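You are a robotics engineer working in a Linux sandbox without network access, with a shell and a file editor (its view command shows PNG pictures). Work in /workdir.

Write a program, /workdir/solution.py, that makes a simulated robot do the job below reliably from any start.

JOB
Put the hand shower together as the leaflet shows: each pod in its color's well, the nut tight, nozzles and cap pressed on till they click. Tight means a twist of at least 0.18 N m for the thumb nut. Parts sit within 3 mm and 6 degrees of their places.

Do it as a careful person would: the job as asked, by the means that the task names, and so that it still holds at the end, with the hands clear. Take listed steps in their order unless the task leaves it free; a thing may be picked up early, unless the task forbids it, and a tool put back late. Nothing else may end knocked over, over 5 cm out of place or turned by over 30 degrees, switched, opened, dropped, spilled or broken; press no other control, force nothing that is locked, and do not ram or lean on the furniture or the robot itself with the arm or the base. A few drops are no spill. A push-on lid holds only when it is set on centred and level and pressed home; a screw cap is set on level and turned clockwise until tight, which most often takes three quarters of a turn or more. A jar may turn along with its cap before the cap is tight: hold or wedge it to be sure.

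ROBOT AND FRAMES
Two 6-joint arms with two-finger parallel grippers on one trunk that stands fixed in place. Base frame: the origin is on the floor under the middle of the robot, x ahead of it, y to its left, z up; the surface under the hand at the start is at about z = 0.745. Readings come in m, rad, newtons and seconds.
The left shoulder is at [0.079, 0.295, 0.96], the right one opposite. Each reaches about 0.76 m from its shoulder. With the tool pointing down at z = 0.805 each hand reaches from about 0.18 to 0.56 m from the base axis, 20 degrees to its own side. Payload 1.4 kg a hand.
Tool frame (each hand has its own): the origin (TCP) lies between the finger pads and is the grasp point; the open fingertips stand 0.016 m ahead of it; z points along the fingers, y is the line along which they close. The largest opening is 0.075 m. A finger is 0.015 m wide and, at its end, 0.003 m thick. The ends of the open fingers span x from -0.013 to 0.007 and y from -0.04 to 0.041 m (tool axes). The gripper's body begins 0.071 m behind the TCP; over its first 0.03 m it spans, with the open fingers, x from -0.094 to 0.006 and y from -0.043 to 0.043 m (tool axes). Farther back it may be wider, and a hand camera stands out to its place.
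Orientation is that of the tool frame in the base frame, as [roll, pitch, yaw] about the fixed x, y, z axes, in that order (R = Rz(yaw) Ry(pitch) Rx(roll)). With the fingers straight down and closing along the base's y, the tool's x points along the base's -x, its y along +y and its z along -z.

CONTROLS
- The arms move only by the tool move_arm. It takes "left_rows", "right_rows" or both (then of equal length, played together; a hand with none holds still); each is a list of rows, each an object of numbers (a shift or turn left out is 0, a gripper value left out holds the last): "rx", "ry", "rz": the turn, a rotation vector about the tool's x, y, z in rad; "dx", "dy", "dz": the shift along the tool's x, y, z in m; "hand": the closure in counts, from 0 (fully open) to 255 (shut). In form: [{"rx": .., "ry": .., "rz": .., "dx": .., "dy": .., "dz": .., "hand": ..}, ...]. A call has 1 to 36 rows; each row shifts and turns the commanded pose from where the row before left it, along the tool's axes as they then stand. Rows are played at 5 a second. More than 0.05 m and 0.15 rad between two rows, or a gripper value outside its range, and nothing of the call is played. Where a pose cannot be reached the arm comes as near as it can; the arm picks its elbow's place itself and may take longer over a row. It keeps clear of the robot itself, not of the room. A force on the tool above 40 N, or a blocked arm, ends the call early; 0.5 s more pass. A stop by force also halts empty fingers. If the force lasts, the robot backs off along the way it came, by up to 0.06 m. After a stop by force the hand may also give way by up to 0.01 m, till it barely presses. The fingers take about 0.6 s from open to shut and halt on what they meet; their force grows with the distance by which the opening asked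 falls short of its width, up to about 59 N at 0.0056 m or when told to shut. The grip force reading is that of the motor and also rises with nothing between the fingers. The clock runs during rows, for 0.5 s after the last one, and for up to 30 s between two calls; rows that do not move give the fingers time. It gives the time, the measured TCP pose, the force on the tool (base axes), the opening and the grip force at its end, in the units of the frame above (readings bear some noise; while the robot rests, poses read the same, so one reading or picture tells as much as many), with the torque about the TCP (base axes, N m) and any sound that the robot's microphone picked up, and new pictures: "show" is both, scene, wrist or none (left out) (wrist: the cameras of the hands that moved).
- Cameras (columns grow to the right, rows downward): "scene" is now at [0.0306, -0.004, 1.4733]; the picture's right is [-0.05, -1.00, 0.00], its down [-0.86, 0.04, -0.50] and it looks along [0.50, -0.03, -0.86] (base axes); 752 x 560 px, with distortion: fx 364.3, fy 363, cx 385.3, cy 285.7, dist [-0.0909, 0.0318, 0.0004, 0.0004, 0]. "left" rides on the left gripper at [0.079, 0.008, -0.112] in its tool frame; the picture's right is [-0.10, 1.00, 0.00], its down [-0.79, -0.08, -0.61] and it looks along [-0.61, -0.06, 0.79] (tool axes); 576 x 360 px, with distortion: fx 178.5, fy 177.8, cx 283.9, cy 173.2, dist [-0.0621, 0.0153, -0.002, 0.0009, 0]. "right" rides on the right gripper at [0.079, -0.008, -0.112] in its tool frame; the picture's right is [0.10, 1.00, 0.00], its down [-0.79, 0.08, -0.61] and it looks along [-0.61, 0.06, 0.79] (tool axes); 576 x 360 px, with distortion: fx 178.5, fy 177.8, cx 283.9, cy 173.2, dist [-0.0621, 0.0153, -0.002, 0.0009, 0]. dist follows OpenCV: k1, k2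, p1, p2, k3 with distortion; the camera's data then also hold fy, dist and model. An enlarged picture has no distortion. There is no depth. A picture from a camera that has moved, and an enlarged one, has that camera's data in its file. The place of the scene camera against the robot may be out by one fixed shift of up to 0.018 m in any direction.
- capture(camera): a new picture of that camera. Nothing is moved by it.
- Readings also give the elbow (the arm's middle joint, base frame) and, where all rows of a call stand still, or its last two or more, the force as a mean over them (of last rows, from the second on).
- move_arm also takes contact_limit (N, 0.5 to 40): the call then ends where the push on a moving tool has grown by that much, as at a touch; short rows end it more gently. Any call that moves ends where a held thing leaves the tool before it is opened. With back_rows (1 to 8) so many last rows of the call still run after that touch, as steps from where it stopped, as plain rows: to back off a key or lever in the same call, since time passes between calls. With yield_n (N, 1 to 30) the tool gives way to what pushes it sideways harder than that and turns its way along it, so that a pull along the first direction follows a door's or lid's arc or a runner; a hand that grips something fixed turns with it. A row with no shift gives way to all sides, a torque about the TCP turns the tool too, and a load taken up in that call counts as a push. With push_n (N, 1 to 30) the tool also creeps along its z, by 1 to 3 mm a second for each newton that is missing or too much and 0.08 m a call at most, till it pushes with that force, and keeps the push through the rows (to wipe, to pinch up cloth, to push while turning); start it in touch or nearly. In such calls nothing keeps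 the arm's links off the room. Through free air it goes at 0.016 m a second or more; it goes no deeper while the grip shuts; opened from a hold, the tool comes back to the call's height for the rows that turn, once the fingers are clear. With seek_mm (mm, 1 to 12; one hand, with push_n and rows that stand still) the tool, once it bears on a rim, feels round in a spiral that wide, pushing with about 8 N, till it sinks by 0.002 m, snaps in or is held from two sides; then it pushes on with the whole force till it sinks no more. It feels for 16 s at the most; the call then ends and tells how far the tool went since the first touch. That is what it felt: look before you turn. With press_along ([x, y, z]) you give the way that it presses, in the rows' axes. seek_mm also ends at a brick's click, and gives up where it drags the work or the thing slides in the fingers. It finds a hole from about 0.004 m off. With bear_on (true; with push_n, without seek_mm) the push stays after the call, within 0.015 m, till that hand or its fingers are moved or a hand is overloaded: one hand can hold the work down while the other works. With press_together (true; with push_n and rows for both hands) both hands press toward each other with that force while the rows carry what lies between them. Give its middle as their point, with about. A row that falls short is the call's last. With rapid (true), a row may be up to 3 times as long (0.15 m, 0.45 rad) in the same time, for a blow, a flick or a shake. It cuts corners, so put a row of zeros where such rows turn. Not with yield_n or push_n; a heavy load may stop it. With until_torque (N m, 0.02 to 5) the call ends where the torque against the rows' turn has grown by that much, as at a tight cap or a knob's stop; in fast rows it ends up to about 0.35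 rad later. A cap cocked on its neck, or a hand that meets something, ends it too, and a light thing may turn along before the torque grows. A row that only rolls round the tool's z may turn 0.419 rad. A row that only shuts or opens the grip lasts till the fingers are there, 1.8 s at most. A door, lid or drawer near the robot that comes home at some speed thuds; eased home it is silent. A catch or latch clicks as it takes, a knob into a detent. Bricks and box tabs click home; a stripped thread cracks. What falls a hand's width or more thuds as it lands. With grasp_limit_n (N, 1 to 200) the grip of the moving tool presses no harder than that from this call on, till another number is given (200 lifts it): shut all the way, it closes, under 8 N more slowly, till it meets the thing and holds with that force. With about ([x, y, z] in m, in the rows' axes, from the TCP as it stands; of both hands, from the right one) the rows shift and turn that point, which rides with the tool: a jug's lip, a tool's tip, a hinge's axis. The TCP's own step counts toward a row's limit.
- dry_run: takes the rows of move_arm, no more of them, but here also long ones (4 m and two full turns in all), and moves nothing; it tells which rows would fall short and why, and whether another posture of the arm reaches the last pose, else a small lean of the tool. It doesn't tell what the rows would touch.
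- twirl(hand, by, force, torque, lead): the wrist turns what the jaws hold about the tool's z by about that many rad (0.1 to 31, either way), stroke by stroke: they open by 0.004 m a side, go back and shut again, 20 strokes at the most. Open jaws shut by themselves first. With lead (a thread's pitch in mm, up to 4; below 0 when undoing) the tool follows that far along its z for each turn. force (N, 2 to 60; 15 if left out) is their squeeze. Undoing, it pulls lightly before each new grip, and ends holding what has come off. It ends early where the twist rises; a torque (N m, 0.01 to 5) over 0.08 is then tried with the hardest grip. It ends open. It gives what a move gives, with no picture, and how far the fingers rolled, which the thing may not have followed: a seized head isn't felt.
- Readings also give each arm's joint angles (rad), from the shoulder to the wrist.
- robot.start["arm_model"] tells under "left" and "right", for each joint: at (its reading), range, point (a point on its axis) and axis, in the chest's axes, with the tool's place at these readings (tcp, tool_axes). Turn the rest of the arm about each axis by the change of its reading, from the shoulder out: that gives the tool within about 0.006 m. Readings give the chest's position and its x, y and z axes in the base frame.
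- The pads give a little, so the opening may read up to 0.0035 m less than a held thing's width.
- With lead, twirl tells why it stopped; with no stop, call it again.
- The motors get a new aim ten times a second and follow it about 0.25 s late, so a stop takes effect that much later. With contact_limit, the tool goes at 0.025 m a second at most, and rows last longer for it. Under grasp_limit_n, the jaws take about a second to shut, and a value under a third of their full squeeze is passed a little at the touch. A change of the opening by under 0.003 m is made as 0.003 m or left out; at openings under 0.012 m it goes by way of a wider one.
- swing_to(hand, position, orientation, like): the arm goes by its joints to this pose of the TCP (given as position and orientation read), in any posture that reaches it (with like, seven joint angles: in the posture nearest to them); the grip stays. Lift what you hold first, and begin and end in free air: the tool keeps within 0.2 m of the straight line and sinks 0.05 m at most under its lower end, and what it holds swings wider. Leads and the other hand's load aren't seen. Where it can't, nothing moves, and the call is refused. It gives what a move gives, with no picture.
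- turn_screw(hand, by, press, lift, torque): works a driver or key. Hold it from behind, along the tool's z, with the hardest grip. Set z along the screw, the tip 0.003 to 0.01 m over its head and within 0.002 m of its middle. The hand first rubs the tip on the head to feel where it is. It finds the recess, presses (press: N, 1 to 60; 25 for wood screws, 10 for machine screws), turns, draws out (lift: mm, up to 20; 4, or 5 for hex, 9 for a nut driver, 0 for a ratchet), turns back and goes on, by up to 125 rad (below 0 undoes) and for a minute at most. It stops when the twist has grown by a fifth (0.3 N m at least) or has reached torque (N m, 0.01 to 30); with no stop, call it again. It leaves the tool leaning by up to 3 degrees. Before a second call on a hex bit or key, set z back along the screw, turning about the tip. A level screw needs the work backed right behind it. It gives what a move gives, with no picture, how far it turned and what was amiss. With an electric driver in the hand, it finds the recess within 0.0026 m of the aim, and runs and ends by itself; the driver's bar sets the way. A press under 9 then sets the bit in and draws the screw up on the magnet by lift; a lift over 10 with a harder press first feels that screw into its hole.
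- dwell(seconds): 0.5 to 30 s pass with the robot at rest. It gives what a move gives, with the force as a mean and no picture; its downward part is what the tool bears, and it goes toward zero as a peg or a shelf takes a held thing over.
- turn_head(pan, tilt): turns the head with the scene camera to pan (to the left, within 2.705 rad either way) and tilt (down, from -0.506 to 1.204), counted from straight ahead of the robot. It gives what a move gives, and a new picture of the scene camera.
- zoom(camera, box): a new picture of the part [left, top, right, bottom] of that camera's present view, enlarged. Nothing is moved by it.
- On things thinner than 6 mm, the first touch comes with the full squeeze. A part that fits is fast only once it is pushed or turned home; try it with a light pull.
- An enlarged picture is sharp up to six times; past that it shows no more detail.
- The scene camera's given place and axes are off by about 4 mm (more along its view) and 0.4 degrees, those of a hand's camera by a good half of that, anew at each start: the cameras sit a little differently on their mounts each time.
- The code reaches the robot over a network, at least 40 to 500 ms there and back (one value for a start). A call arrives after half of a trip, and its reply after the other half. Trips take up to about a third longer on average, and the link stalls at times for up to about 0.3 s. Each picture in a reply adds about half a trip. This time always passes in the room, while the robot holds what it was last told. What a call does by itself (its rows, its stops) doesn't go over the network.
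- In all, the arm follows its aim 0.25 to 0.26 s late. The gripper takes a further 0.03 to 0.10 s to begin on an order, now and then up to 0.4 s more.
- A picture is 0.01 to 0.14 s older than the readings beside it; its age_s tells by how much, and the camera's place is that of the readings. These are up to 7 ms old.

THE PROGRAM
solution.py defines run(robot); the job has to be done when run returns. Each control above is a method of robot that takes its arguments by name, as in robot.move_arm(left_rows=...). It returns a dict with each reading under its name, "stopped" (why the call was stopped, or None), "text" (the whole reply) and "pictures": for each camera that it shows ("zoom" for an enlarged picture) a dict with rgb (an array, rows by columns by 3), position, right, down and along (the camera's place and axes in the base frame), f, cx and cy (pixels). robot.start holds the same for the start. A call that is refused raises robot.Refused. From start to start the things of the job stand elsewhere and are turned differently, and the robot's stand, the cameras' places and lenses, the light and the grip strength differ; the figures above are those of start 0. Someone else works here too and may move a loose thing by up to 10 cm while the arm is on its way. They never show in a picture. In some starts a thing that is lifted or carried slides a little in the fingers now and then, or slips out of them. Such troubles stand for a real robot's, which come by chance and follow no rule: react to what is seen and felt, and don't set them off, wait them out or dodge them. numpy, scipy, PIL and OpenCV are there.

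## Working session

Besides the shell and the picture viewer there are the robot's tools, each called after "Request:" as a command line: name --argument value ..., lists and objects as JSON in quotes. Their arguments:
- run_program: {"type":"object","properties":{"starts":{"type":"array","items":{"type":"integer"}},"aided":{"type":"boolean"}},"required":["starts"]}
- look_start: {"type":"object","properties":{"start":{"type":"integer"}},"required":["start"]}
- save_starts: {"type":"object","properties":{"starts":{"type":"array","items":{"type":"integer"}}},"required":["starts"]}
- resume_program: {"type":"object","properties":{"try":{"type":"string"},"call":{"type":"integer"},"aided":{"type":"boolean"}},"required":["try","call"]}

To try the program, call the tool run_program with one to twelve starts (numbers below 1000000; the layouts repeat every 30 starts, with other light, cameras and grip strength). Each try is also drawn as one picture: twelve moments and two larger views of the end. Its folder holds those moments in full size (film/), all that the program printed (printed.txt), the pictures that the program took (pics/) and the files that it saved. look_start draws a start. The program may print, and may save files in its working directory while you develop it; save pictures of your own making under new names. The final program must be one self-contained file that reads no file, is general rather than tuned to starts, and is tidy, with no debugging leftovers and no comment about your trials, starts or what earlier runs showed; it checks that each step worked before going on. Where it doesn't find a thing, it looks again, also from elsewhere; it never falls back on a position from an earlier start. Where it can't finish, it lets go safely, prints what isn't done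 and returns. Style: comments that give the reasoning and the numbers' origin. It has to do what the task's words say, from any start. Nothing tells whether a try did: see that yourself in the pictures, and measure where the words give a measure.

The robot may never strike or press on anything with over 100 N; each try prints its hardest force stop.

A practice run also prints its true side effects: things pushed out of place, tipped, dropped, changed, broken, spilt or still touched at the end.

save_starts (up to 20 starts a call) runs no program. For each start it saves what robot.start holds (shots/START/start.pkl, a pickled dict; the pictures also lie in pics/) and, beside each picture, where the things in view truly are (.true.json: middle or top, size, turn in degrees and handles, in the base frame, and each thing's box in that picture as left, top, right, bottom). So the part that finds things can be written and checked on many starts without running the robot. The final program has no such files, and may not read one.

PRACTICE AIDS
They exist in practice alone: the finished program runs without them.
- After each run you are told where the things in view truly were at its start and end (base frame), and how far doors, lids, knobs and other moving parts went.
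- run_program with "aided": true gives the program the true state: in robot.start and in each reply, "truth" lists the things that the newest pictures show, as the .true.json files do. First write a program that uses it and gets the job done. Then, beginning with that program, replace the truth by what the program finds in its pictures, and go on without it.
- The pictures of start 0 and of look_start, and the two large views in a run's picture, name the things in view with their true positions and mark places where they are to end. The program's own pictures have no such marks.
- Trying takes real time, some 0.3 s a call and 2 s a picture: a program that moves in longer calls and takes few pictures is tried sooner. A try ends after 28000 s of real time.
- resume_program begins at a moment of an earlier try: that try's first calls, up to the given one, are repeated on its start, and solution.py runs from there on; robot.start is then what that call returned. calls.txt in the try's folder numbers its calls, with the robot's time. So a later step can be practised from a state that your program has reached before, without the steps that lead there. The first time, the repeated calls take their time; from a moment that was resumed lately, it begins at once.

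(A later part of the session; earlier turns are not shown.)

Request:
run_program --starts '[9,0,2,26,13,23,21,6,5,10,17,28]' --aided true

```text
start 9: the program ran to its end; ended at 714 s after 261 calls; force stops 0; side effects: none; picture: runs/044_start9/film.png
truly, at the start (base frame, m): hand shower body middle [0.462, -0.106, 0.783], turned -99.0 degrees; white filter pod middle [0.558, 0.304, 0.758], turned -170.0 degrees; black filter pod middle [0.495, 0.187, 0.758], turned 93.0 degrees; orange filter pod middle [0.307, -0.086, 0.758], turned -137.0 degrees; spacer ring middle [0.394, 0.125, 0.754], turned 169.0 degrees; spreader plate middle [0.357, 0.356, 0.754], turned 163.0 degrees; rotor middle [0.247, 0.171, 0.752], turned 99.0 degrees; face plate middle [0.513, -0.363, 0.76], turned 99.0 degrees; spray nozzle middle [0.32, -0.003, 0.754], turned -56.0 degrees; spray nozzle middle [0.263, -0.422, 0.754], turned -44.0 degrees; spray nozzle middle [0.28, 0.04, 0.754], turned 7.0 degrees; spray nozzle middle [0.277, -0.186, 0.754], turned -53.0 degrees; thumb nut middle [0.319, -0.235, 0.754], turned -15.0 degrees; center cap middle [0.571, -0.005, 0.752], turned 165.0 degrees
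truly, at the end (base frame, m): hand shower body middle [0.368, -0.093, 0.783], turned -90.0 degrees; white filter pod middle [0.441, -0.109, 0.759], turned 168.0 degrees; black filter pod middle [0.495, 0.187, 0.758], turned 93.0 degrees; orange filter pod middle [0.307, -0.086, 0.758], turned -137.0 degrees; spacer ring middle [0.394, 0.125, 0.754], turned 169.0 degrees; spreader plate middle [0.357, 0.356, 0.754], turned 163.0 degrees; rotor middle [0.247, 0.171, 0.752], turned 99.0 degrees; face plate middle [0.513, -0.363, 0.76], turned 99.0 degrees; spray nozzle middle [0.259, -0.026, 0.754], turned -71.0 degrees; spray nozzle middle [0.263, -0.422, 0.754], turned -44.0 degrees; spray nozzle middle [0.28, 0.04, 0.754], turned 7.0 degrees; spray nozzle middle [0.277, -0.186, 0.754], turned -53.0 degrees; thumb nut middle [0.319, -0.235, 0.754], turned -15.0 degrees; center cap middle [0.571, -0.005, 0.752], turned 165.0 degrees; glass shade middle [0.32, -0.695, 0.775], turned -73.0 degrees; glass shade middle [0.495, -0.635, 0.775], turned -90.0 degrees
Trouble: practice drop of the white pod, 0 mm off.
Seen: the white pod has fallen on the body.
Trouble: the white pod is not where it was.
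Seen: the white pod has fallen on the body.
Trouble: the white pod is not where it was.
Seen: the white pod has fallen on the body.
Trouble: there is no way to move the white pod.
Seen: the white pod has fallen on the body.
Trouble: there is no way to move the white pod.
Seen: the white pod has fallen on the body.
Trouble: there is no way to move the white pod.
Trouble: the white pod is not where it was.
practice time is over
The hand shower is assembled.

start 0: the program ran to its end; ended at 659 s after 235 calls; force stops 0; side effects: none; picture: runs/044_start0/film.png
truly, at the start (base frame, m): hand shower body middle [0.51, -0.078, 0.783], turned -82.0 degrees; white filter pod middle [0.305, 0.011, 0.758], turned -67.0 degrees; black filter pod middle [0.409, 0.202, 0.758], turned 65.0 degrees; orange filter pod middle [0.331, 0.173, 0.758], turned 130.0 degrees; spacer ring middle [0.6, 0.205, 0.754], turned 47.0 degrees; spreader plate middle [0.655, 0.383, 0.754], turned -4.0 degrees; rotor middle [0.378, 0.436, 0.752], turned -178.0 degrees; face plate middle [0.427, -0.378, 0.76], turned -101.0 degrees; spray nozzle middle [0.325, -0.051, 0.754], turned 175.0 degrees; spray nozzle middle [0.339, -0.186, 0.754], turned 107.0 degrees; spray nozzle middle [0.289, -0.168, 0.754], turned 170.0 degrees; spray nozzle middle [0.65, -0.096, 0.754], turned 117.0 degrees; thumb nut middle [0.307, -0.102, 0.754], turned -84.0 degrees; center cap middle [0.68, -0.296, 0.752], turned -70.0 degrees
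truly, at the end (base frame, m): hand shower body middle [0.42, -0.042, 0.783], turned -94.0 degrees; white filter pod middle [0.453, 0.119, 0.759], turned -29.0 degrees; black filter pod middle [0.409, 0.202, 0.758], turned 65.0 degrees; orange filter pod middle [0.331, 0.173, 0.758], turned 130.0 degrees; spacer ring middle [0.6, 0.205, 0.754], turned 47.0 degrees; spreader plate middle [0.655, 0.383, 0.754], turned -4.0 degrees; rotor middle [0.378, 0.436, 0.752], turned -178.0 degrees; face plate middle [0.427, -0.378, 0.76], turned -101.0 degrees; spray nozzle middle [0.325, -0.051, 0.754], turned 175.0 degrees; spray nozzle middle [0.339, -0.186, 0.754], turned 107.0 degrees; spray nozzle middle [0.289, -0.168, 0.754], turned 170.0 degrees; spray nozzle middle [0.65, -0.096, 0.754], turned 117.0 degrees; thumb nut middle [0.307, -0.102, 0.754], turned -84.0 degrees; center cap middle [0.68, -0.296, 0.752], turned -70.0 degrees; glass shade middle [0.37, -0.645, 0.775], turned -73.0 degrees
Trouble: practice drop of the white pod, 14 mm off.
Seen: the white pod lies 180 degrees from upright.
Seen: the white pod lies 90 degrees from upright.
Seen: the white pod lies 90 degrees from upright.
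Trouble: the white pod is not where it was.
Seen: the white pod has fallen on the body.
Trouble: there is no way to move the white pod.
Seen: the white pod has fallen on the body.
Trouble: there is no way to move the white pod.
Seen: the white pod has fallen on the body.
Trouble: the white pod is not in the fingers.
Seen: the white pod has fallen on the body.
Trouble: the white pod is not where it was.
Seen: the white pod has fallen on the body.
Trouble: the white pod is not in the fingers.
practice time is over
The hand shower is assembled.

start 2: the program ran to its end; ended at 599 s after 188 calls; force stops 0; side effects: none; picture: runs/044_start2/film.png
truly, at the start (base frame, m): hand shower body middle [0.515, -0.021, 0.783], turned -84.0 degrees; white filter pod middle [0.273, 0.134, 0.758], turned 12.0 degrees; black filter pod middle [0.251, -0.074, 0.758], turned -8.0 degrees; orange filter pod middle [0.353, 0.454, 0.758], turned -110.0 degrees; spacer ring middle [0.533, 0.233, 0.754], turned 104.0 degrees; spreader plate middle [0.275, 0.234, 0.754], turned 96.0 degrees; rotor middle [0.525, 0.426, 0.752], turned 5.0 degrees; face plate middle [0.527, -0.282, 0.76], turned -180.0 degrees; spray nozzle middle [0.298, -0.046, 0.754], turned 163.0 degrees; spray nozzle middle [0.364, -0.276, 0.754], turned 62.0 degrees; spray nozzle middle [0.354, 0.128, 0.754], turned 104.0 degrees; spray nozzle middle [0.356, -0.207, 0.754], turned 27.0 degrees; thumb nut middle [0.396, -0.022, 0.754], turned -5.0 degrees; center cap middle [0.26, -0.235, 0.752], turned -161.0 degrees
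truly, at the end (base frame, m): hand shower body middle [0.329, -0.011, 0.783], turned -76.0 degrees; white filter pod middle [0.338, 0.068, 0.764], turned 72.0 degrees; black filter pod middle [0.309, 0.035, 0.769], turned -8.0 degrees; orange filter pod middle [0.353, 0.454, 0.758], turned -110.0 degrees; spacer ring middle [0.533, 0.233, 0.754], turned 104.0 degrees; spreader plate middle [0.275, 0.234, 0.754], turned 96.0 degrees; rotor middle [0.525, 0.426, 0.752], turned 5.0 degrees; face plate middle [0.527, -0.282, 0.76], turned -180.0 degrees; spray nozzle middle [0.298, -0.046, 0.754], turned 163.0 degrees; spray nozzle middle [0.364, -0.276, 0.754], turned 62.0 degrees; spray nozzle middle [0.354, 0.128, 0.754], turned 104.0 degrees; spray nozzle middle [0.356, -0.207, 0.754], turned 27.0 degrees; thumb nut middle [0.396, -0.022, 0.754], turned -5.0 degrees; center cap middle [0.26, -0.235, 0.752], turned -161.0 degrees; glass shade middle [0.32, -0.595, 0.775], turned -73.0 degrees; glass shade middle [0.495, -0.535, 0.775], turned -90.0 degrees
Trouble: practice drop of the black pod, 20 mm off.
Trouble: there is no way to move the black pod.
Trouble: there is no way to move the black pod.
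Trouble: there is no way to move the black pod.
Trouble: there is no way to move the black pod.
Trouble: there is no way to move the black pod.
Trouble: there is no way to move the black pod.
Trouble: there is no way to move the black pod.
Trouble: there is no way to move the black pod.
Trouble: there is no way to move the black pod.
Trouble: there is no way to move the black pod.
Trouble: there is no way to move the black pod.
Trouble: there is no way to move the black pod.
Trouble: there is no way to move the black pod.
Trouble: there is no way to move the black pod.
Trouble: there is no way to move the black pod.
Not done: black pod, orange pod, spacer ring, spreader plate, rotor, face plate, thumb nut, nozzle, nozzle, nozzle, nozzle, cap, tightening the nut

start 26: the program ran to its end; ended at 669 s after 333 calls; force stops 0; side effects: none; picture: runs/044_start26/film.png
truly, at the start (base frame, m): hand shower body middle [0.524, -0.146, 0.783], turned -87.0 degrees; white filter pod middle [0.395, 0.143, 0.758], turned 73.0 degrees; black filter pod middle [0.344, 0.131, 0.758], turned 108.0 degrees; orange filter pod middle [0.543, 0.355, 0.758], turned 10.0 degrees; spacer ring middle [0.513, 0.066, 0.754], turned 170.0 degrees; spreader plate middle [0.595, 0.218, 0.754], turned -128.0 degrees; rotor middle [0.412, 0.227, 0.752], turned -179.0 degrees; face plate middle [0.566, -0.403, 0.76], turned 141.0 degrees; spray nozzle middle [0.291, -0.08, 0.754], turned 157.0 degrees; spray nozzle middle [0.309, -0.267, 0.754], turned -64.0 degrees; spray nozzle middle [0.644, -0.165, 0.754], turned 1.0 degrees; spray nozzle middle [0.314, -0.369, 0.754], turned 149.0 degrees; thumb nut middle [0.317, -0.43, 0.754], turned -151.0 degrees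; center cap middle [0.443, -0.463, 0.752], turned -33.0 degrees
truly, at the end (base frame, m): hand shower body middle [0.358, -0.073, 0.783], turned -88.0 degrees; white filter pod middle [0.395, 0.143, 0.758], turned 73.0 degrees; black filter pod middle [0.344, 0.131, 0.758], turned 108.0 degrees; orange filter pod middle [0.543, 0.355, 0.758], turned 10.0 degrees; spacer ring middle [0.355, 0.001, 0.771], turned 98.0 degrees; spreader plate middle [0.354, 0.002, 0.767], turned -172.0 degrees; rotor middle [0.354, 0.002, 0.768], turned 153.0 degrees; face plate middle [0.566, -0.403, 0.76], turned 141.0 degrees; spray nozzle middle [0.291, -0.08, 0.754], turned 157.0 degrees; spray nozzle middle [0.309, -0.267, 0.754], turned -64.0 degrees; spray nozzle middle [0.644, -0.165, 0.754], turned 1.0 degrees; spray nozzle middle [0.314, -0.369, 0.754], turned 149.0 degrees; thumb nut middle [0.317, -0.43, 0.754], turned -151.0 degrees; center cap middle [0.443, -0.463, 0.752], turned -33.0 degrees; glass shade middle [0.37, -0.745, 0.775], turned -73.0 degrees
Trouble: practice drop of the spacer ring, 2 mm off.
Seen: the spacer ring has fallen on the body.
Trouble: practice drop of the spreader plate, 1 mm off.
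Seen: the spreader plate has fallen on the body.
Trouble: practice drop of the rotor, 3 mm off.
Seen: the rotor has fallen on the body.
Trouble: there is no way to move the rotor.
Seen: the rotor has fallen on the body.
Trouble: there is no way to move the rotor.
Seen: the rotor has fallen on the body.
Trouble: there is no way to move the rotor.
practice time is over
The hand shower is assembled.

start 13: the program ran to its end; ended at 742 s after 363 calls; force stops 0; side effects: none; picture: runs/044_start13/film.png
truly, at the start (base frame, m): hand shower body middle [0.556, -0.128, 0.783], turned -84.0 degrees; white filter pod middle [0.346, 0.224, 0.758], turned 38.0 degrees; black filter pod middle [0.467, 0.115, 0.758], turned -30.0 degrees; orange filter pod middle [0.433, -0.004, 0.758], turned 13.0 degrees; spacer ring middle [0.588, 0.172, 0.754], turned -78.0 degrees; spreader plate middle [0.533, 0.335, 0.754], turned -71.0 degrees; rotor middle [0.349, 0.105, 0.752], turned -156.0 degrees; face plate middle [0.575, -0.368, 0.76], turned -19.0 degrees; spray nozzle middle [0.424, -0.295, 0.754], turned 124.0 degrees; spray nozzle middle [0.682, -0.262, 0.754], turned 174.0 degrees; spray nozzle middle [0.669, -0.14, 0.754], turned -33.0 degrees; spray nozzle middle [0.668, 0.03, 0.754], turned 97.0 degrees; thumb nut middle [0.385, -0.078, 0.754], turned -57.0 degrees; center cap middle [0.426, -0.41, 0.752], turned 37.0 degrees
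truly, at the end (base frame, m): hand shower body middle [0.34, -0.137, 0.783], turned -95.0 degrees; white filter pod middle [0.346, 0.224, 0.758], turned 38.0 degrees; black filter pod middle [0.467, 0.115, 0.758], turned -30.0 degrees; orange filter pod middle [0.455, 0.012, 0.758], turned 37.0 degrees; spacer ring middle [0.347, -0.064, 0.771], turned 149.0 degrees; spreader plate middle [0.347, -0.063, 0.767], turned -67.0 degrees; rotor middle [0.345, -0.036, 0.785], turned -173.0 degrees; face plate middle [0.575, -0.368, 0.76], turned -19.0 degrees; spray nozzle middle [0.424, -0.295, 0.754], turned 124.0 degrees; spray nozzle middle [0.682, -0.262, 0.754], turned 174.0 degrees; spray nozzle middle [0.669, -0.14, 0.754], turned -33.0 degrees; spray nozzle middle [0.668, 0.03, 0.754], turned 97.0 degrees; thumb nut middle [0.447, -0.135, 0.754], turned -72.0 degrees; center cap middle [0.426, -0.41, 0.752], turned 37.0 degrees; glass shade middle [0.42, -0.695, 0.775], turned -73.0 degrees
Trouble: practice drop of the spacer ring, 12 mm off.
Seen: the spacer ring has fallen on the body.
Trouble: practice drop of the spreader plate, 14 mm off.
Seen: the spreader plate has fallen on the body.
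Trouble: stopped in row 6 (right hand): the held thing left the tool; the commanded pose is now the measured one.
Trouble: practice drop of the rotor, 22 mm off.
Trouble: the rotor is not to be seen.
practice time is over
The hand shower is assembled.

start 23: the program ran to its end; ended at 363 s after 189 calls; force stops 0; side effects: none; picture: runs/044_start23/film.png
truly, at the start (base frame, m): hand shower body middle [0.48, -0.043, 0.783], turned -93.0 degrees; white filter pod middle [0.294, 0.288, 0.758], turned 68.0 degrees; black filter pod middle [0.35, -0.131, 0.758], turned -158.0 degrees; orange filter pod middle [0.6, 0.077, 0.758], turned 43.0 degrees; spacer ring middle [0.465, 0.201, 0.754], turned 17.0 degrees; spreader plate middle [0.661, 0.343, 0.754], turned -38.0 degrees; rotor middle [0.457, 0.339, 0.752], turned -75.0 degrees; face plate middle [0.578, -0.29, 0.76], turned -135.0 degrees; spray nozzle middle [0.371, -0.052, 0.754], turned -63.0 degrees; spray nozzle middle [0.345, 0.166, 0.754], turned 77.0 degrees; spray nozzle middle [0.344, -0.21, 0.754], turned 42.0 degrees; spray nozzle middle [0.337, -0.299, 0.754], turned 110.0 degrees; thumb nut middle [0.408, -0.319, 0.754], turned -88.0 degrees; center cap middle [0.573, -0.041, 0.752], turned 87.0 degrees
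truly, at the end (base frame, m): hand shower body middle [0.291, -0.033, 0.783], turned -101.0 degrees; white filter pod middle [0.294, 0.288, 0.758], turned 68.0 degrees; black filter pod middle [0.35, -0.131, 0.758], turned -158.0 degrees; orange filter pod middle [0.6, 0.077, 0.758], turned 43.0 degrees; spacer ring middle [0.306, 0.04, 0.771], turned -31.0 degrees; spreader plate middle [0.661, 0.343, 0.754], turned -38.0 degrees; rotor middle [0.457, 0.339, 0.752], turned -75.0 degrees; face plate middle [0.306, 0.04, 0.796], turned 169.0 degrees; spray nozzle middle [0.371, -0.052, 0.754], turned -63.0 degrees; spray nozzle middle [0.345, 0.166, 0.754], turned 77.0 degrees; spray nozzle middle [0.344, -0.21, 0.754], turned 42.0 degrees; spray nozzle middle [0.337, -0.299, 0.754], turned 110.0 degrees; thumb nut middle [0.306, 0.04, 0.826], turned -30.0 degrees; center cap middle [0.573, -0.041, 0.752], turned 87.0 degrees; glass shade middle [0.37, -0.645, 0.775], turned -73.0 degrees
Trouble: practice drop of the face plate, 0 mm off.
Seen: the face plate has fallen on the body.
Trouble: practice drop of the thumb nut, 0 mm off.
Seen: the thumb nut has fallen on the body.
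The hand shower is assembled.

start 21: the program ran to its end; ended at 794 s after 356 calls; force stops 0; side effects: none; picture: runs/044_start21/film.png
truly, at the start (base frame, m): hand shower body middle [0.479, 0.037, 0.783], turned -87.0 degrees; white filter pod middle [0.481, 0.245, 0.758], turned -149.0 degrees; black filter pod middle [0.353, -0.191, 0.758], turned 12.0 degrees; orange filter pod middle [0.265, -0.037, 0.758], turned 113.0 degrees; spacer ring middle [0.561, 0.363, 0.754], turned 29.0 degrees; spreader plate middle [0.33, 0.16, 0.754], turned 166.0 degrees; rotor middle [0.41, 0.259, 0.752], turned -146.0 degrees; face plate middle [0.485, -0.307, 0.76], turned -175.0 degrees; spray nozzle middle [0.301, -0.16, 0.754], turned 6.0 degrees; spray nozzle middle [0.303, 0.277, 0.754], turned -80.0 degrees; spray nozzle middle [0.54, -0.152, 0.754], turned 11.0 degrees; spray nozzle middle [0.492, -0.153, 0.754], turned -59.0 degrees; thumb nut middle [0.579, -0.042, 0.754], turned -127.0 degrees; center cap middle [0.576, -0.097, 0.752], turned 83.0 degrees; glass shade middle [0.32, -0.645, 0.775], turned -73.0 degrees; glass shade middle [0.495, -0.585, 0.775], turned -90.0 degrees
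truly, at the end (base frame, m): hand shower body middle [0.368, -0.057, 0.783], turned -82.0 degrees; white filter pod middle [0.481, 0.245, 0.758], turned -149.0 degrees; black filter pod middle [0.353, -0.191, 0.758], turned 12.0 degrees; orange filter pod middle [0.265, -0.037, 0.758], turned 113.0 degrees; spacer ring middle [0.358, 0.017, 0.771], turned -65.0 degrees; spreader plate middle [0.33, 0.16, 0.754], turned 166.0 degrees; rotor middle [0.41, 0.259, 0.752], turned -146.0 degrees; face plate middle [0.358, 0.016, 0.796], turned 8.0 degrees; spray nozzle middle [0.301, -0.16, 0.754], turned 6.0 degrees; spray nozzle middle [0.303, 0.277, 0.754], turned -80.0 degrees; spray nozzle middle [0.54, -0.152, 0.754], turned 11.0 degrees; spray nozzle middle [0.492, -0.153, 0.754], turned -59.0 degrees; thumb nut middle [0.432, 0.048, 0.754], turned 25.0 degrees; center cap middle [0.576, -0.097, 0.752], turned 83.0 degrees; glass shade middle [0.32, -0.645, 0.775], turned -73.0 degrees; glass shade middle [0.495, -0.585, 0.775], turned -90.0 degrees
Trouble: practice drop of the face plate, 12 mm off.
Trouble: the face plate is not to be seen.
Seen: the face plate has fallen on the body.
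Trouble: practice drop of the thumb nut, 12 mm off.
practice time is over
The hand shower is assembled.

start 6: the program ran to its end; ended at 710 s after 332 calls; force stops 0; side effects: shw nozzle1 on the floor; picture: runs/044_start6/film.png
truly, at the start (base frame, m): hand shower body middle [0.545, -0.064, 0.783], turned -79.0 degrees; white filter pod middle [0.38, 0.321, 0.758], turned 102.0 degrees; black filter pod middle [0.469, 0.134, 0.758], turned -38.0 degrees; orange filter pod middle [0.37, 0.098, 0.758], turned 67.0 degrees; spacer ring middle [0.597, 0.17, 0.754], turned 28.0 degrees; spreader plate middle [0.708, 0.38, 0.754], turned 117.0 degrees; rotor middle [0.428, 0.412, 0.752], turned -58.0 degrees; face plate middle [0.625, -0.378, 0.76], turned -79.0 degrees; spray nozzle middle [0.506, -0.259, 0.754], turned 19.0 degrees; spray nozzle middle [0.432, -0.007, 0.754], turned -176.0 degrees; spray nozzle middle [0.668, -0.014, 0.754], turned 107.0 degrees; spray nozzle middle [0.557, -0.252, 0.754], turned -21.0 degrees; thumb nut middle [0.386, -0.22, 0.754], turned -71.0 degrees; center cap middle [0.377, -0.345, 0.752], turned -19.0 degrees
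truly, at the end (base frame, m): hand shower body middle [0.341, -0.151, 0.783], turned -101.0 degrees; white filter pod middle [0.38, 0.321, 0.758], turned 102.0 degrees; black filter pod middle [0.469, 0.134, 0.758], turned -38.0 degrees; orange filter pod middle [0.37, 0.098, 0.758], turned 67.0 degrees; spacer ring middle [0.355, -0.078, 0.771], turned 27.0 degrees; spreader plate middle [0.708, 0.38, 0.754], turned 117.0 degrees; rotor middle [0.428, 0.412, 0.752], turned -58.0 degrees; face plate middle [0.355, -0.078, 0.796], turned -12.0 degrees; spray nozzle middle [0.363, -0.044, 0.802], turned 48.0 degrees; spray nozzle middle [-0.361, -1.263, 0.016], turned -121.0 degrees; spray nozzle middle [0.668, -0.014, 0.754], turned 107.0 degrees; spray nozzle middle [0.321, -0.071, 0.805], turned -112.0 degrees; thumb nut middle [0.386, -0.22, 0.754], turned -71.0 degrees; center cap middle [0.377, -0.345, 0.752], turned -19.0 degrees; glass shade middle [0.42, -0.645, 0.775], turned -73.0 degrees
Trouble: practice drop of the nozzle, 0 mm off.
The nozzle has clicked.
Trouble: practice drop of the nozzle, 8 mm off.
Seen: the nozzle has fallen on the body.
Trouble: there is no way to move the nozzle.
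Seen: the nozzle has fallen on the body.
Trouble: there is no way to move the nozzle.
Seen: the nozzle has fallen on the body.
Trouble: there is no way to move the nozzle.
practice time is over
The hand shower is assembled.

start 5: the program ran to its end; ended at 753 s after 347 calls; force stops 0; side effects: shw nozzle0 on the floor; picture: runs/044_start5/film.png
truly, at the start (base frame, m): hand shower body middle [0.466, -0.054, 0.783], turned -99.0 degrees; white filter pod middle [0.358, 0.397, 0.758], turned 104.0 degrees; black filter pod middle [0.262, -0.125, 0.758], turned 135.0 degrees; orange filter pod middle [0.272, 0.378, 0.758], turned -178.0 degrees; spacer ring middle [0.277, 0.124, 0.754], turned 126.0 degrees; spreader plate middle [0.383, 0.272, 0.754], turned 6.0 degrees; rotor middle [0.574, 0.266, 0.752], turned 173.0 degrees; face plate middle [0.544, -0.451, 0.76], turned 84.0 degrees; spray nozzle middle [0.317, -0.047, 0.754], turned 175.0 degrees; spray nozzle middle [0.436, 0.146, 0.754], turned -12.0 degrees; spray nozzle middle [0.327, -0.192, 0.754], turned -35.0 degrees; spray nozzle middle [0.243, -0.429, 0.754], turned -73.0 degrees; thumb nut middle [0.378, -0.222, 0.754], turned 83.0 degrees; center cap middle [0.301, -0.252, 0.752], turned -120.0 degrees; leaflet middle [0.667, -0.038, 0.878], turned -92.0 degrees
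truly, at the end (base frame, m): hand shower body middle [0.379, -0.049, 0.783], turned -82.0 degrees; white filter pod middle [0.358, 0.397, 0.758], turned 104.0 degrees; black filter pod middle [0.262, -0.125, 0.758], turned 135.0 degrees; orange filter pod middle [0.272, 0.378, 0.758], turned -178.0 degrees; spacer ring middle [0.368, 0.025, 0.771], turned 113.0 degrees; spreader plate middle [0.383, 0.272, 0.754], turned 6.0 degrees; rotor middle [0.574, 0.266, 0.752], turned 173.0 degrees; face plate middle [0.368, 0.025, 0.796], turned -82.0 degrees; spray nozzle middle [0.156, -0.314, 0.015], turned 18.0 degrees; spray nozzle middle [0.373, -0.01, 0.802], turned -28.0 degrees; spray nozzle middle [0.403, 0.03, 0.801], turned -149.0 degrees; spray nozzle middle [0.243, -0.429, 0.754], turned -73.0 degrees; thumb nut middle [0.378, -0.222, 0.754], turned 83.0 degrees; center cap middle [0.301, -0.252, 0.752], turned -120.0 degrees; glass shade middle [0.32, -0.695, 0.775], turned -73.0 degrees; glass shade middle [0.495, -0.635, 0.775], turned -90.0 degrees
Trouble: practice drop of the nozzle, 3 mm off.
The nozzle has clicked.
Trouble: practice drop of the nozzle, 14 mm off.
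Seen: the nozzle has fallen on the body.
The nozzle has clicked.
The hand shower is assembled.

start 10: the program ran to its end; ended at 678 s after 366 calls; force stops 0; side effects: none; picture: runs/044_start10/film.png
truly, at the start (base frame, m): hand shower body middle [0.506, -0.032, 0.783], turned 95.0 degrees; white filter pod middle [0.318, 0.251, 0.758], turned -112.0 degrees; black filter pod middle [0.524, 0.19, 0.758], turned -77.0 degrees; orange filter pod middle [0.322, 0.098, 0.758], turned -105.0 degrees; spacer ring middle [0.592, 0.299, 0.754], turned -116.0 degrees; spreader plate middle [0.375, 0.427, 0.754], turned -59.0 degrees; rotor middle [0.303, 0.182, 0.752], turned -157.0 degrees; face plate middle [0.508, -0.261, 0.76], turned -143.0 degrees; spray nozzle middle [0.39, 0.051, 0.754], turned 174.0 degrees; spray nozzle middle [0.303, -0.252, 0.754], turned 15.0 degrees; spray nozzle middle [0.62, -0.03, 0.754], turned -87.0 degrees; spray nozzle middle [0.382, -0.302, 0.754], turned 60.0 degrees; thumb nut middle [0.381, -0.027, 0.754], turned -105.0 degrees; center cap middle [0.543, -0.373, 0.752], turned 143.0 degrees
truly, at the end (base frame, m): hand shower body middle [0.29, -0.028, 0.783], turned 103.0 degrees; white filter pod middle [0.318, 0.251, 0.758], turned -112.0 degrees; black filter pod middle [0.524, 0.19, 0.758], turned -77.0 degrees; orange filter pod middle [0.322, 0.098, 0.758], turned -105.0 degrees; spacer ring middle [0.307, -0.1, 0.771], turned 174.0 degrees; spreader plate middle [0.375, 0.427, 0.754], turned -59.0 degrees; rotor middle [0.303, 0.182, 0.752], turned -157.0 degrees; face plate middle [0.307, -0.1, 0.796], turned -77.0 degrees; spray nozzle middle [0.273, -0.108, 0.805], turned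 -125.0 degrees; spray nozzle middle [0.299, -0.066, 0.802], turned 56.0 degrees; spray nozzle middle [0.62, -0.03, 0.754], turned -87.0 degrees; spray nozzle middle [0.382, -0.302, 0.754], turned 60.0 degrees; thumb nut middle [0.381, -0.027, 0.754], turned -105.0 degrees; center cap middle [0.543, -0.373, 0.752], turned 143.0 degrees; glass shade middle [0.37, -0.645, 0.775], turned -73.0 degrees
Trouble: practice drop of the nozzle, 20 mm off.
Seen: the nozzle has fallen on the body.
Trouble: stopped in row 7 (right hand): the held thing left the tool; the commanded pose is now the measured one.
The nozzle has clicked.
Trouble: practice drop of the nozzle, 5 mm off.
Seen: the nozzle has fallen on the body.
Trouble: the right arm fell short.
Seen: the nozzle has fallen on the body.
Trouble: the right arm fell short.
Seen: the nozzle has fallen on the body.
Trouble: the right arm fell short.
practice time is over
The hand shower is assembled.

start 17: the program ran to its end; ended at 949 s after 415 calls; force stops 0; side effects: shw body is still touched; picture: runs/044_start17/film.png
truly, at the start (base frame, m): hand shower body middle [0.492, -0.144, 0.783], turned 70.0 degrees; white filter pod middle [0.584, 0.034, 0.758], turned -49.0 degrees; black filter pod middle [0.327, -0.118, 0.758], turned 82.0 degrees; orange filter pod middle [0.434, 0.383, 0.758], turned -106.0 degrees; spacer ring middle [0.589, 0.196, 0.754], turned 96.0 degrees; spreader plate middle [0.532, 0.352, 0.754], turned 89.0 degrees; rotor middle [0.314, -0.05, 0.752], turned 177.0 degrees; face plate middle [0.393, -0.455, 0.76], turned 160.0 degrees; spray nozzle middle [0.289, -0.252, 0.754], turned 23.0 degrees; spray nozzle middle [0.473, 0.161, 0.754], turned -149.0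 degrees; spray nozzle middle [0.565, -0.39, 0.754], turned 65.0 degrees; spray nozzle middle [0.331, 0.213, 0.754], turned 95.0 degrees; thumb nut middle [0.496, -0.404, 0.754], turned 84.0 degrees; center cap middle [0.357, -0.173, 0.752], turned -135.0 degrees
truly, at the end (base frame, m): hand shower body middle [0.182, -0.538, 0.958], turned -50.0 degrees; white filter pod middle [0.584, 0.034, 0.758], turned -49.0 degrees; black filter pod middle [0.327, -0.118, 0.758], turned 82.0 degrees; orange filter pod middle [0.434, 0.383, 0.758], turned -106.0 degrees; spacer ring middle [0.134, -0.48, 0.947], turned -157.0 degrees; spreader plate middle [0.532, 0.352, 0.754], turned 89.0 degrees; rotor middle [0.134, -0.482, 0.94], turned 166.0 degrees; face plate middle [0.393, -0.455, 0.76], turned 160.0 degrees; spray nozzle middle [0.289, -0.252, 0.754], turned 23.0 degrees; spray nozzle middle [0.474, 0.165, 0.754], turned -162.0 degrees; spray nozzle middle [0.565, -0.39, 0.754], turned 65.0 degrees; spray nozzle middle [0.331, 0.213, 0.754], turned 95.0 degrees; thumb nut middle [0.496, -0.404, 0.754], turned 84.0 degrees; center cap middle [0.357, -0.173, 0.752], turned -135.0 degrees; glass shade middle [0.37, -0.695, 0.775], turned -73.0 degrees
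Trouble: practice drop of the spacer ring, 30 mm off.
Seen: the spacer ring has fallen on the body.
Trouble: the right arm fell short.
Seen: the spacer ring has fallen on the body.
Trouble: the right arm fell short.
Seen: the spacer ring has fallen on the body.
Trouble: practice drop of the rotor, 0 mm off.
Seen: the rotor has fallen on the body.
Trouble: the rotor is not in the fingers.
Trouble: something is under the rotor.
Trouble: something is under the rotor.
Trouble: something is under the rotor.
Trouble: something is under the rotor.
Trouble: something is under the rotor.
Trouble: something is under the rotor.
Trouble: something is under the rotor.
Trouble: something is under the rotor.
Trouble: something is under the rotor.
Trouble: something is under the rotor.
Trouble: something is under the rotor.
Trouble: something is under the rotor.
Trouble: something is under the rotor.
Trouble: something is under the rotor.
Not done: rotor, face plate, white pod, black pod, orange pod, spreader plate, thumb nut, nozzle, nozzle, nozzle, nozzle, cap, tightening the nut

start 28: the program ran to its end; ended at 353 s after 167 calls; force stops 0; side effects: shw body is still touched; picture: runs/044_start28/film.png
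truly, at the start (base frame, m): hand shower body middle [0.595, -0.135, 0.783], turned 71.0 degrees; white filter pod middle [0.455, 0.194, 0.758], turned 132.0 degrees; black filter pod middle [0.553, 0.231, 0.758], turned -41.0 degrees; orange filter pod middle [0.694, 0.078, 0.758], turned -72.0 degrees; spacer ring middle [0.579, 0.134, 0.754], turned -5.0 degrees; spreader plate middle [0.746, 0.263, 0.754], turned 158.0 degrees; rotor middle [0.489, 0.308, 0.752], turned -61.0 degrees; face plate middle [0.659, -0.468, 0.76], turned -98.0 degrees; spray nozzle middle [0.455, -0.286, 0.754], turned -129.0 degrees; spray nozzle middle [0.475, 0.054, 0.754], turned 8.0 degrees; spray nozzle middle [0.501, -0.471, 0.754], turned -179.0 degrees; spray nozzle middle [0.428, -0.349, 0.754], turned -82.0 degrees; thumb nut middle [0.368, -0.332, 0.754], turned 16.0 degrees; center cap middle [0.457, -0.174, 0.752], turned 104.0 degrees; glass shade middle [0.42, -0.745, 0.775], turned -73.0 degrees
truly, at the end (base frame, m): hand shower body middle [0.102, 0.567, 0.961], turned 140.0 degrees; white filter pod middle [0.147, 0.503, 0.938], turned -140.0 degrees; black filter pod middle [0.553, 0.231, 0.758], turned -41.0 degrees; orange filter pod middle [0.694, 0.078, 0.758], turned -72.0 degrees; spacer ring middle [0.579, 0.134, 0.754], turned -5.0 degrees; spreader plate middle [0.746, 0.263, 0.754], turned 158.0 degrees; rotor middle [0.489, 0.308, 0.752], turned -61.0 degrees; face plate middle [0.659, -0.468, 0.76], turned -98.0 degrees; spray nozzle middle [0.455, -0.286, 0.754], turned -129.0 degrees; spray nozzle middle [0.443, -0.076, 0.755], turned -18.0 degrees; spray nozzle middle [0.501, -0.471, 0.754], turned -179.0 degrees; spray nozzle middle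 [0.428, -0.349, 0.754], turned -82.0 degrees; thumb nut middle [0.368, -0.332, 0.754], turned 16.0 degrees; center cap middle [0.457, -0.174, 0.752], turned 104.0 degrees; glass shade middle [0.42, -0.745, 0.775], turned -73.0 degrees
Trouble: practice drop of the white pod, 6 mm off.
Trouble: stopped in row 5 (left hand): the held thing left the tool; the commanded pose is now the measured one.
Trouble: something is under the white pod.
Trouble: something is under the white pod.
Trouble: something is under the white pod.
Trouble: something is under the white pod.
Trouble: something is under the white pod.
Trouble: something is under the white pod.
Trouble: something is under the white pod.
Trouble: something is under the white pod.
Trouble: something is under the white pod.
Trouble: something is under the white pod.
Trouble: something is under the white pod.
Trouble: something is under the white pod.
Trouble: something is under the white pod.
Trouble: something is under the white pod.
Not done: white pod, black pod, orange pod, spacer ring, spreader plate, rotor, face plate, thumb nut, nozzle, nozzle, nozzle, nozzle, cap, tightening the nut
```

```bash
cd /workdir; for n in 28 17; do echo "=== $n"; awk '/practice drop/{p=1} p' runs/044_start$n/log.txt | grep -v "travel\|TEXT\|inch\|busyness" | cut -c1-190 | awk -v n=$n 'n==28&&NR<62 || n==17' | { if [ $n = 17 ]; then grep -A42 "practice drop of the rotor, 0 mm off\.$"; else cat; fi; }; done
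```

```text
=== 28
 64   130  !! assemble Stopped('practice drop of the white pod, 6 mm off')
 64   130  PRINT Trouble: practice drop of the white pod, 6 mm off.
 64   130  withdraw
 66   132  survey
 74   140   find  14 spreader plate@[761.0 254.7] spacer ring@[590.8 125.0] rotor@[500.6 300.5] face plate@[ 672.6 -485.4] body@[373.9 -49.5] orange pod@[707.5  68.1] black pod@[565.2 223.5]
 74   140  assemble
 74   140   take left white pod@[310.1  48.1] (-0.7951,0,1)
 74   140    approach left white pod@[310.1  48.1] [310.8  47.4  28.5]
 78   160     recognise False 0 -0
 78   160     measure white pod q0.91 dx [-0.7 -0.4 -0.0  1.1  0.8  1.0 -0.1  0.5 -0.0] at [309.4  47.6] -0.0 err [ 9.1 -4.2 -3.2  1.0  0.1  1.3]
 79   163    move to [310.1  46.9  28.5] tcp[309.7  47.7  27.4] F[-0.3  0.5 -0.3] Mz 0.02 w 41.6
 80   163    measure white pod q0.77 dx [-0.3 -0.2 -0.0  0.7  0.4  0.0  0.0  0.1 -0.0] at [309.1  47.5] -0.0 err [ 9.7 -3.8 -3.2  1.0  0.2  1.3]
 82   168    shut tcp[310.0  46.7  27.6] F[-0.7  0.6  0.0] Mz -0.01 w 26.7
 83   170    move to [310.0  46.7  72.6] tcp[310.5  46.4  73.7] foot[309.7  47.1  46.2] lean 0.1 F[ 0.2 -0.2  0.0] Mz 0.02 w 26.7
 84   170    feel q0.82 dx [-1.1  0.1 -0.1 -0.4 -0.2 -0.0] grip [-0.0  0.2 27.5]
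 86   174   feel q0.85 dx [ 0.1  0.0 -0.1 -0.1  0.1 -0.0] grip [ 0.1  0.2 27.3]
 87   174   measure body q0.71 dx [-1.4  0.1  1.1  1.4 -0.0 -1.6 -0.0 -0.3 -0.7] at [372.5 -49.4] 79.8 err [11.1 -3.9 -4.8  1.0 -0.1  0.6]
 87   174   slides_home left white pod
 88   178    move to [346.7 -46.2  47.8] tcp[348.4 -46.8  48.8] foot[348.3 -46.9  21.5] lean 0.2 F[-1.1  0.9 -0.7] Mz -0.01 w 26.7
 89   178     feel q0.74 dx [-0.0  0.0  0.1  0.0 -0.1  0.0] grip [-0.0  0.2 27.5]
 89   178     measure body q0.72 dx [-0.1 -0.1 -0.2  0.5  0.7 -0.2 -0.2 -0.0  0.1] at [372.4 -49.5] 79.6 err [11.6 -3.2 -5.0  0.8 -0.1  0.8]
 89   178    gauge [-3.6  1.3] h 21.4 tcp[348.4 -45.6  48.9] foot[348.4 -45.7  21.4] lean 0.4 F[-1.1  0.9 -0.7] Mz -0.01 w 26.7
 90   181     STOPPED stopped in row 5 (left hand): the held thing left the tool; the commanded pose is now the measured one
 91   182   !! slides_home Stopped('stopped in row 5 (left hand): the held thing left the tool; the commanded pose is now the measured one')
 91   182  !! assemble Stopped('stopped in row 5 (left hand): the held thing left the tool; the commanded pose is now the measured one')
 91   182  PRINT Trouble: stopped in row 5 (left hand): the held thing left the tool; the commanded pose is now the measured one.
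 91   182  withdraw
 92   185   move to [347.2 -44.3 132.5] tcp[346.0 -42.4 118.3] foot[345.4 -42.0  90.9] lean 1.3 F[-0.3  0.9 -4.5] Mz -0.04 w 6.3
 92   185   put left T[309.1  47.5]/0
 94   188    feel q0.27 dx [ 2.0 -1.2 12.3  0.0 -1.5  0.0] grip [ 1.3  0.3 35.9]
 95   191    move to [320.1  36.3  40.4] tcp[300.9  49.9  59.6] foot[287.2  63.2  29.1] lean 6.4 F[-5.3  4.2  4.8] Mz -0.06 w 6.3
 96   195    move to [320.1  36.3  27.4] tcp[301.1  49.8  59.1] foot[287.2  63.3  28.8] lean 6.9 F[-2.5  1.7  9.6] Mz -0.01 w 6.3
 96   195   !! put Trouble('something is under the white pod')
 96   195  !! withdraw Trouble('something is under the white pod')
 96   195  PRINT Trouble: something is under the white pod.
 96   195  withdraw
 97   198   move to [253.4 101.0 136.9] tcp[257.6  95.4 126.9] foot[244.5 108.1  95.9] lean 4.9 F[ 0.1 -0.6 -4.7] Mz -0.04 w 6.3
 97   198   put left T[309.1  47.5]/0
 99   202    feel q0.09 dx [ 5.8  1.4  4.8 -0.2 -0.8  1.1] grip [-19.6   1.0  33.6]
100   205    move to [314.2  48.1  46.6] tcp[327.3  45.5  60.7] foot[324.4  44.0  22.0] lean 3.5 F[1.2 2.2 7.9] Mz -0.24 w 6.6
101   208    move to [314.2  48.1  33.6] tcp[327.0  45.0  60.3] foot[323.4  42.7  21.7] lean 3.1 F[ 5.8  2.4 13.6] Mz -0.18 w 6.6
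101   208   !! put Trouble('something is under the white pod')
101   208  !! withdraw Trouble('something is under the white pod')
101   208  PRINT Trouble: something is under the white pod.
101   208  withdraw
102   211   move to [319.9  52.0 144.4] tcp[326.7  50.6 129.8] foot[324.6  48.1  91.0] lean 5.2 F[-0.6 -0.2 -3.5] Mz -0.02 w 6.3
102   211   put left T[309.1  47.5]/0
104   214    feel q0.56 dx [-3.8 -0.1 -2.4  0.0 -0.7  0.0] grip [-23.6   1.0  30.9]
105   215    move to [310.0  47.3  46.9] tcp[320.0  46.6  60.8] foot[320.5  46.2  21.9] lean 2.3 F[5.1 3.4 8.0] Mz -0.19 w 6.3
106   218    move to [310.0  47.3  33.9] tcp[320.9  45.9  60.4] foot[320.3  44.8  21.5] lean 1.8 F[ 5.1  4.6 14.4] Mz -0.26 w 6.6
106   218   !! put Trouble('something is under the white pod')
106   218  !! withdraw Trouble('something is under the white pod')
106   218  PRINT Trouble: something is under the white pod.
106   218  withdraw
107   221   move to [320.9  45.9 144.3] tcp[326.0  47.7 131.4] foot[326.7  47.1  92.5] lean 2.5 F[ 1.5 -1.1 -4.9] Mz 0.01 w 6.3
107   221   put left T[309.1  47.5]/0
109   229    feel q0.64 dx [-1.2 -0.1  1.7 -0.0  0.2  0.0] grip [-24.8   0.8  32.7]
110   231    move to [308.4  47.0  49.0] tcp[309.4  47.5  63.8] foot[311.0  48.1  22.9] lean 1.3 F[-2.7 -0.1  8.4] Mz 0.30 w 6.3
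111   234    move to [308.4  47.0  36.0] tcp[310.6  47.6  63.0] foot[312.6  49.0  22.1] lean 2.3 F[-2.8 -0.9 13.9] Mz 0.31 w 6.6
111   234   !! put Trouble('something is under the white pod')
111   234  !! withdraw Trouble('something is under the white pod')
=== 17
254   587  PRINT Trouble: practice drop of the rotor, 0 mm off.
254   587  withdraw
257   591   move to [327.8  51.1 120.5] tcp[328.1  50.9 121.3] F[ 0.3 -0.1 -0.8] Mz -0.01 w 74.6
257   591  survey
265   598   find  12 spreader plate@[543.8 362.4] face plate@[ 405.1 -451.3] body@[327.4  45.7] orange pod@[444.3 393.7] black pod@[ 337.3 -112.0] cap@[ 367.6 -167.9] white pod@[596.6  41.5]
275   614   find  12 spreader plate@[541.6 363.5] face plate@[ 402.6 -449.9] body@[325.2  46.9] orange pod@[442.3 394.9] black pod@[ 335.1 -110.7] cap@[ 365.4 -166.6] thumb nut@[ 506.0 -398.
285   632   find  12 spreader plate@[545.2 360.5] face plate@[ 407.2 -453.4] body@[329.0  44.0] orange pod@[445.7 391.7] black pod@[ 339.0 -113.7] cap@[ 369.4 -169.7] thumb nut@[ 510.7 -402.
285   632  assemble
285   632   retrieve rotor
290   657    measure body q0.51 dx [-0.5  4.4  0.9  0.7 -6.1  2.8 -0.0  0.2 -0.2] at [326.9  50.1] 63.5 err [18.4  1.7  0.2 -0.4  3.0 -5.7]
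293   667    measure body q0.50 dx [ 5.3 -5.3  0.3 -3.1  3.1 -2.9  0.3 -0.1 -0.1] at [332.2  44.8] 63.8 err [15.3  4.8 -2.6 -0.1  2.9 -5.8]
293   667    CHECKPOINT seek
293   667    seek 0.30349250838827163 [330.6  48.2 767.1] 0.5982006161576203
293   667    TRUTH [('hand shower body', [0.353, 0.105, 0.783]), ('rotor', [0.319, 0.04, 0.765])]
293   667    PRINT Seen: the rotor has fallen on the body.
293   667    ferry rotor@[330.6  48.2]/0 (left,right)
293   667     take left rotor@[330.6  48.2]/0 (-2.024,0,1)
293   667      approach left rotor@[330.6  48.2]/0 [331.2  47.5  34.1]
296   678       measure rotor q0.62 dx [-4.4 -0.8 -0.6  2.2  0.4  3.1 -0.2 -0.2  0.0] at [326.2  47.4] 55.2 err [17.5  5.3  0.5 -0.4  2.7 -5.7]
297   681      move to [326.8  46.6  34.1] tcp[327.7  47.3  33.3] F[-1.3  0.1 -1.1] Mz -0.01 w 61.4
298   681      measure rotor q0.61 dx [-0.2  0.3  0.3  0.3 -0.4 -0.8  0.0 -0.2  0.0] at [326.1  47.7] 55.5 err [17.7  4.9 -0.3 -0.3  2.4 -5.7]
300   686      shut tcp[327.3  47.4  33.0] F[-0.1  0.3 -0.0] Mz 0.02 w 45.0
301   689      move to [327.3  47.4 114.0] tcp[328.4  47.3 115.2] foot[327.8  47.7  96.3] lean 0.7 F[ 0.2  1.0 -0.1] Mz -0.03 w 45.0
302   689      feel q0.71 dx [-0.1  0.1  0.3  0.2 -0.1  0.0] grip [ 0.7  0.0 19.1]
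302   689     put left T[410.0 -50.0]/0
304   695      feel q0.74 dx [-0.1  0.0  0.1  0.0 -0.1  0.0] grip [ 0.6  0.1 19.2]
305   698      move to [410.7 -49.6  27.2] tcp[409.3 -49.8  26.3] foot[408.6 -50.0   7.1] lean 0.4 F[-1.7  0.4  0.3] Mz -0.02 w 45.0
306   700      move to [410.7 -49.6  14.2] tcp[410.7 -51.2  22.2] foot[410.0 -51.6   2.9] lean 0.1 F[-0.3  0.7  3.8] Mz 0.00 w 45.0
309   704      move to [411.7 -52.8  62.6] tcp[411.0 -52.6  59.0] F[ 1.1 -1.0 -0.6] Mz 0.00 w 53.9
310   704      measure rotor q0.75 dx [ 0.3 -0.7 -0.0 -0.4  1.1 -4.0 -0.2  0.7 -0.0] at [410.3 -52.3] 149.5 err [17.3  6.0 -4.3 -0.5  3.1 -5.7]
310   704   take right rotor@[410.3 -52.3] (-1.962,0,1)
310   704    approach right rotor@[410.3 -52.3] [411.1 -51.7  20.0]
315   722     measure rotor q0.77 dx [-0.5  3.1  0.0  0.0 -0.4  2.6 -0.3  0.0  0.1] at [409.8 -49.2] 149.5 err [20.7 -1.5  0.1  4.4 -2.0  0.4]
316   725    move to [410.6 -48.6  20.0] tcp[410.8 -49.3  21.4] F[-1.6 -0.8 -0.3] Mz 0.01 w 61.6
317   725    measure rotor q0.73 dx [-0.0  0.5 -0.0  0.0 -0.3 -0.1 -0.2 -0.0  0.0] at [409.8 -48.7] 149.5 err [20.7 -1.8 -0.0  4.3 -2.0  0.5]
318   727    shut tcp[410.9 -49.7  21.3] F[-0.9 -0.4  0.0] Mz 0.00 w 46.1
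319   729    move to [410.9 -49.7  66.3] tcp[411.2 -50.0  64.8] foot[410.9 -50.2  43.4] lean 0.2 F[ 1.3  0.4 -0.2] Mz -0.02 w 46.1
320   729    feel q0.69 dx [-0.1  0.1  0.1  0.1  0.0 -0.0] grip [ 0.3  0.0 21.4]
322   733   feel q0.68 dx [ 0.1 -0.0 -0.1  0.0 -0.0 -0.0] grip [ 0.4  0.0 21.3]
323   733   measure body q0.48 dx [-1.5  4.6 -0.8  0.3 -1.1 -1.6  0.3 -0.1  0.2] at [330.7  49.4] 63.0 err [21.0 -2.9 -1.6  4.5 -2.1  0.7]
323   733   slides_home right rotor
324   737    move to [332.3  51.6  78.3] tcp[333.5  51.1  79.8] foot[333.4  51.0  58.5] lean 0.3 F[-0.2 -1.6 -0.9] Mz 0.00 w 46.1
325   737     feel q0.69 dx [-0.1 -0.0  0.2 -0.0 -0.1  0.0] grip [ 0.3  0.0 21.5]
```

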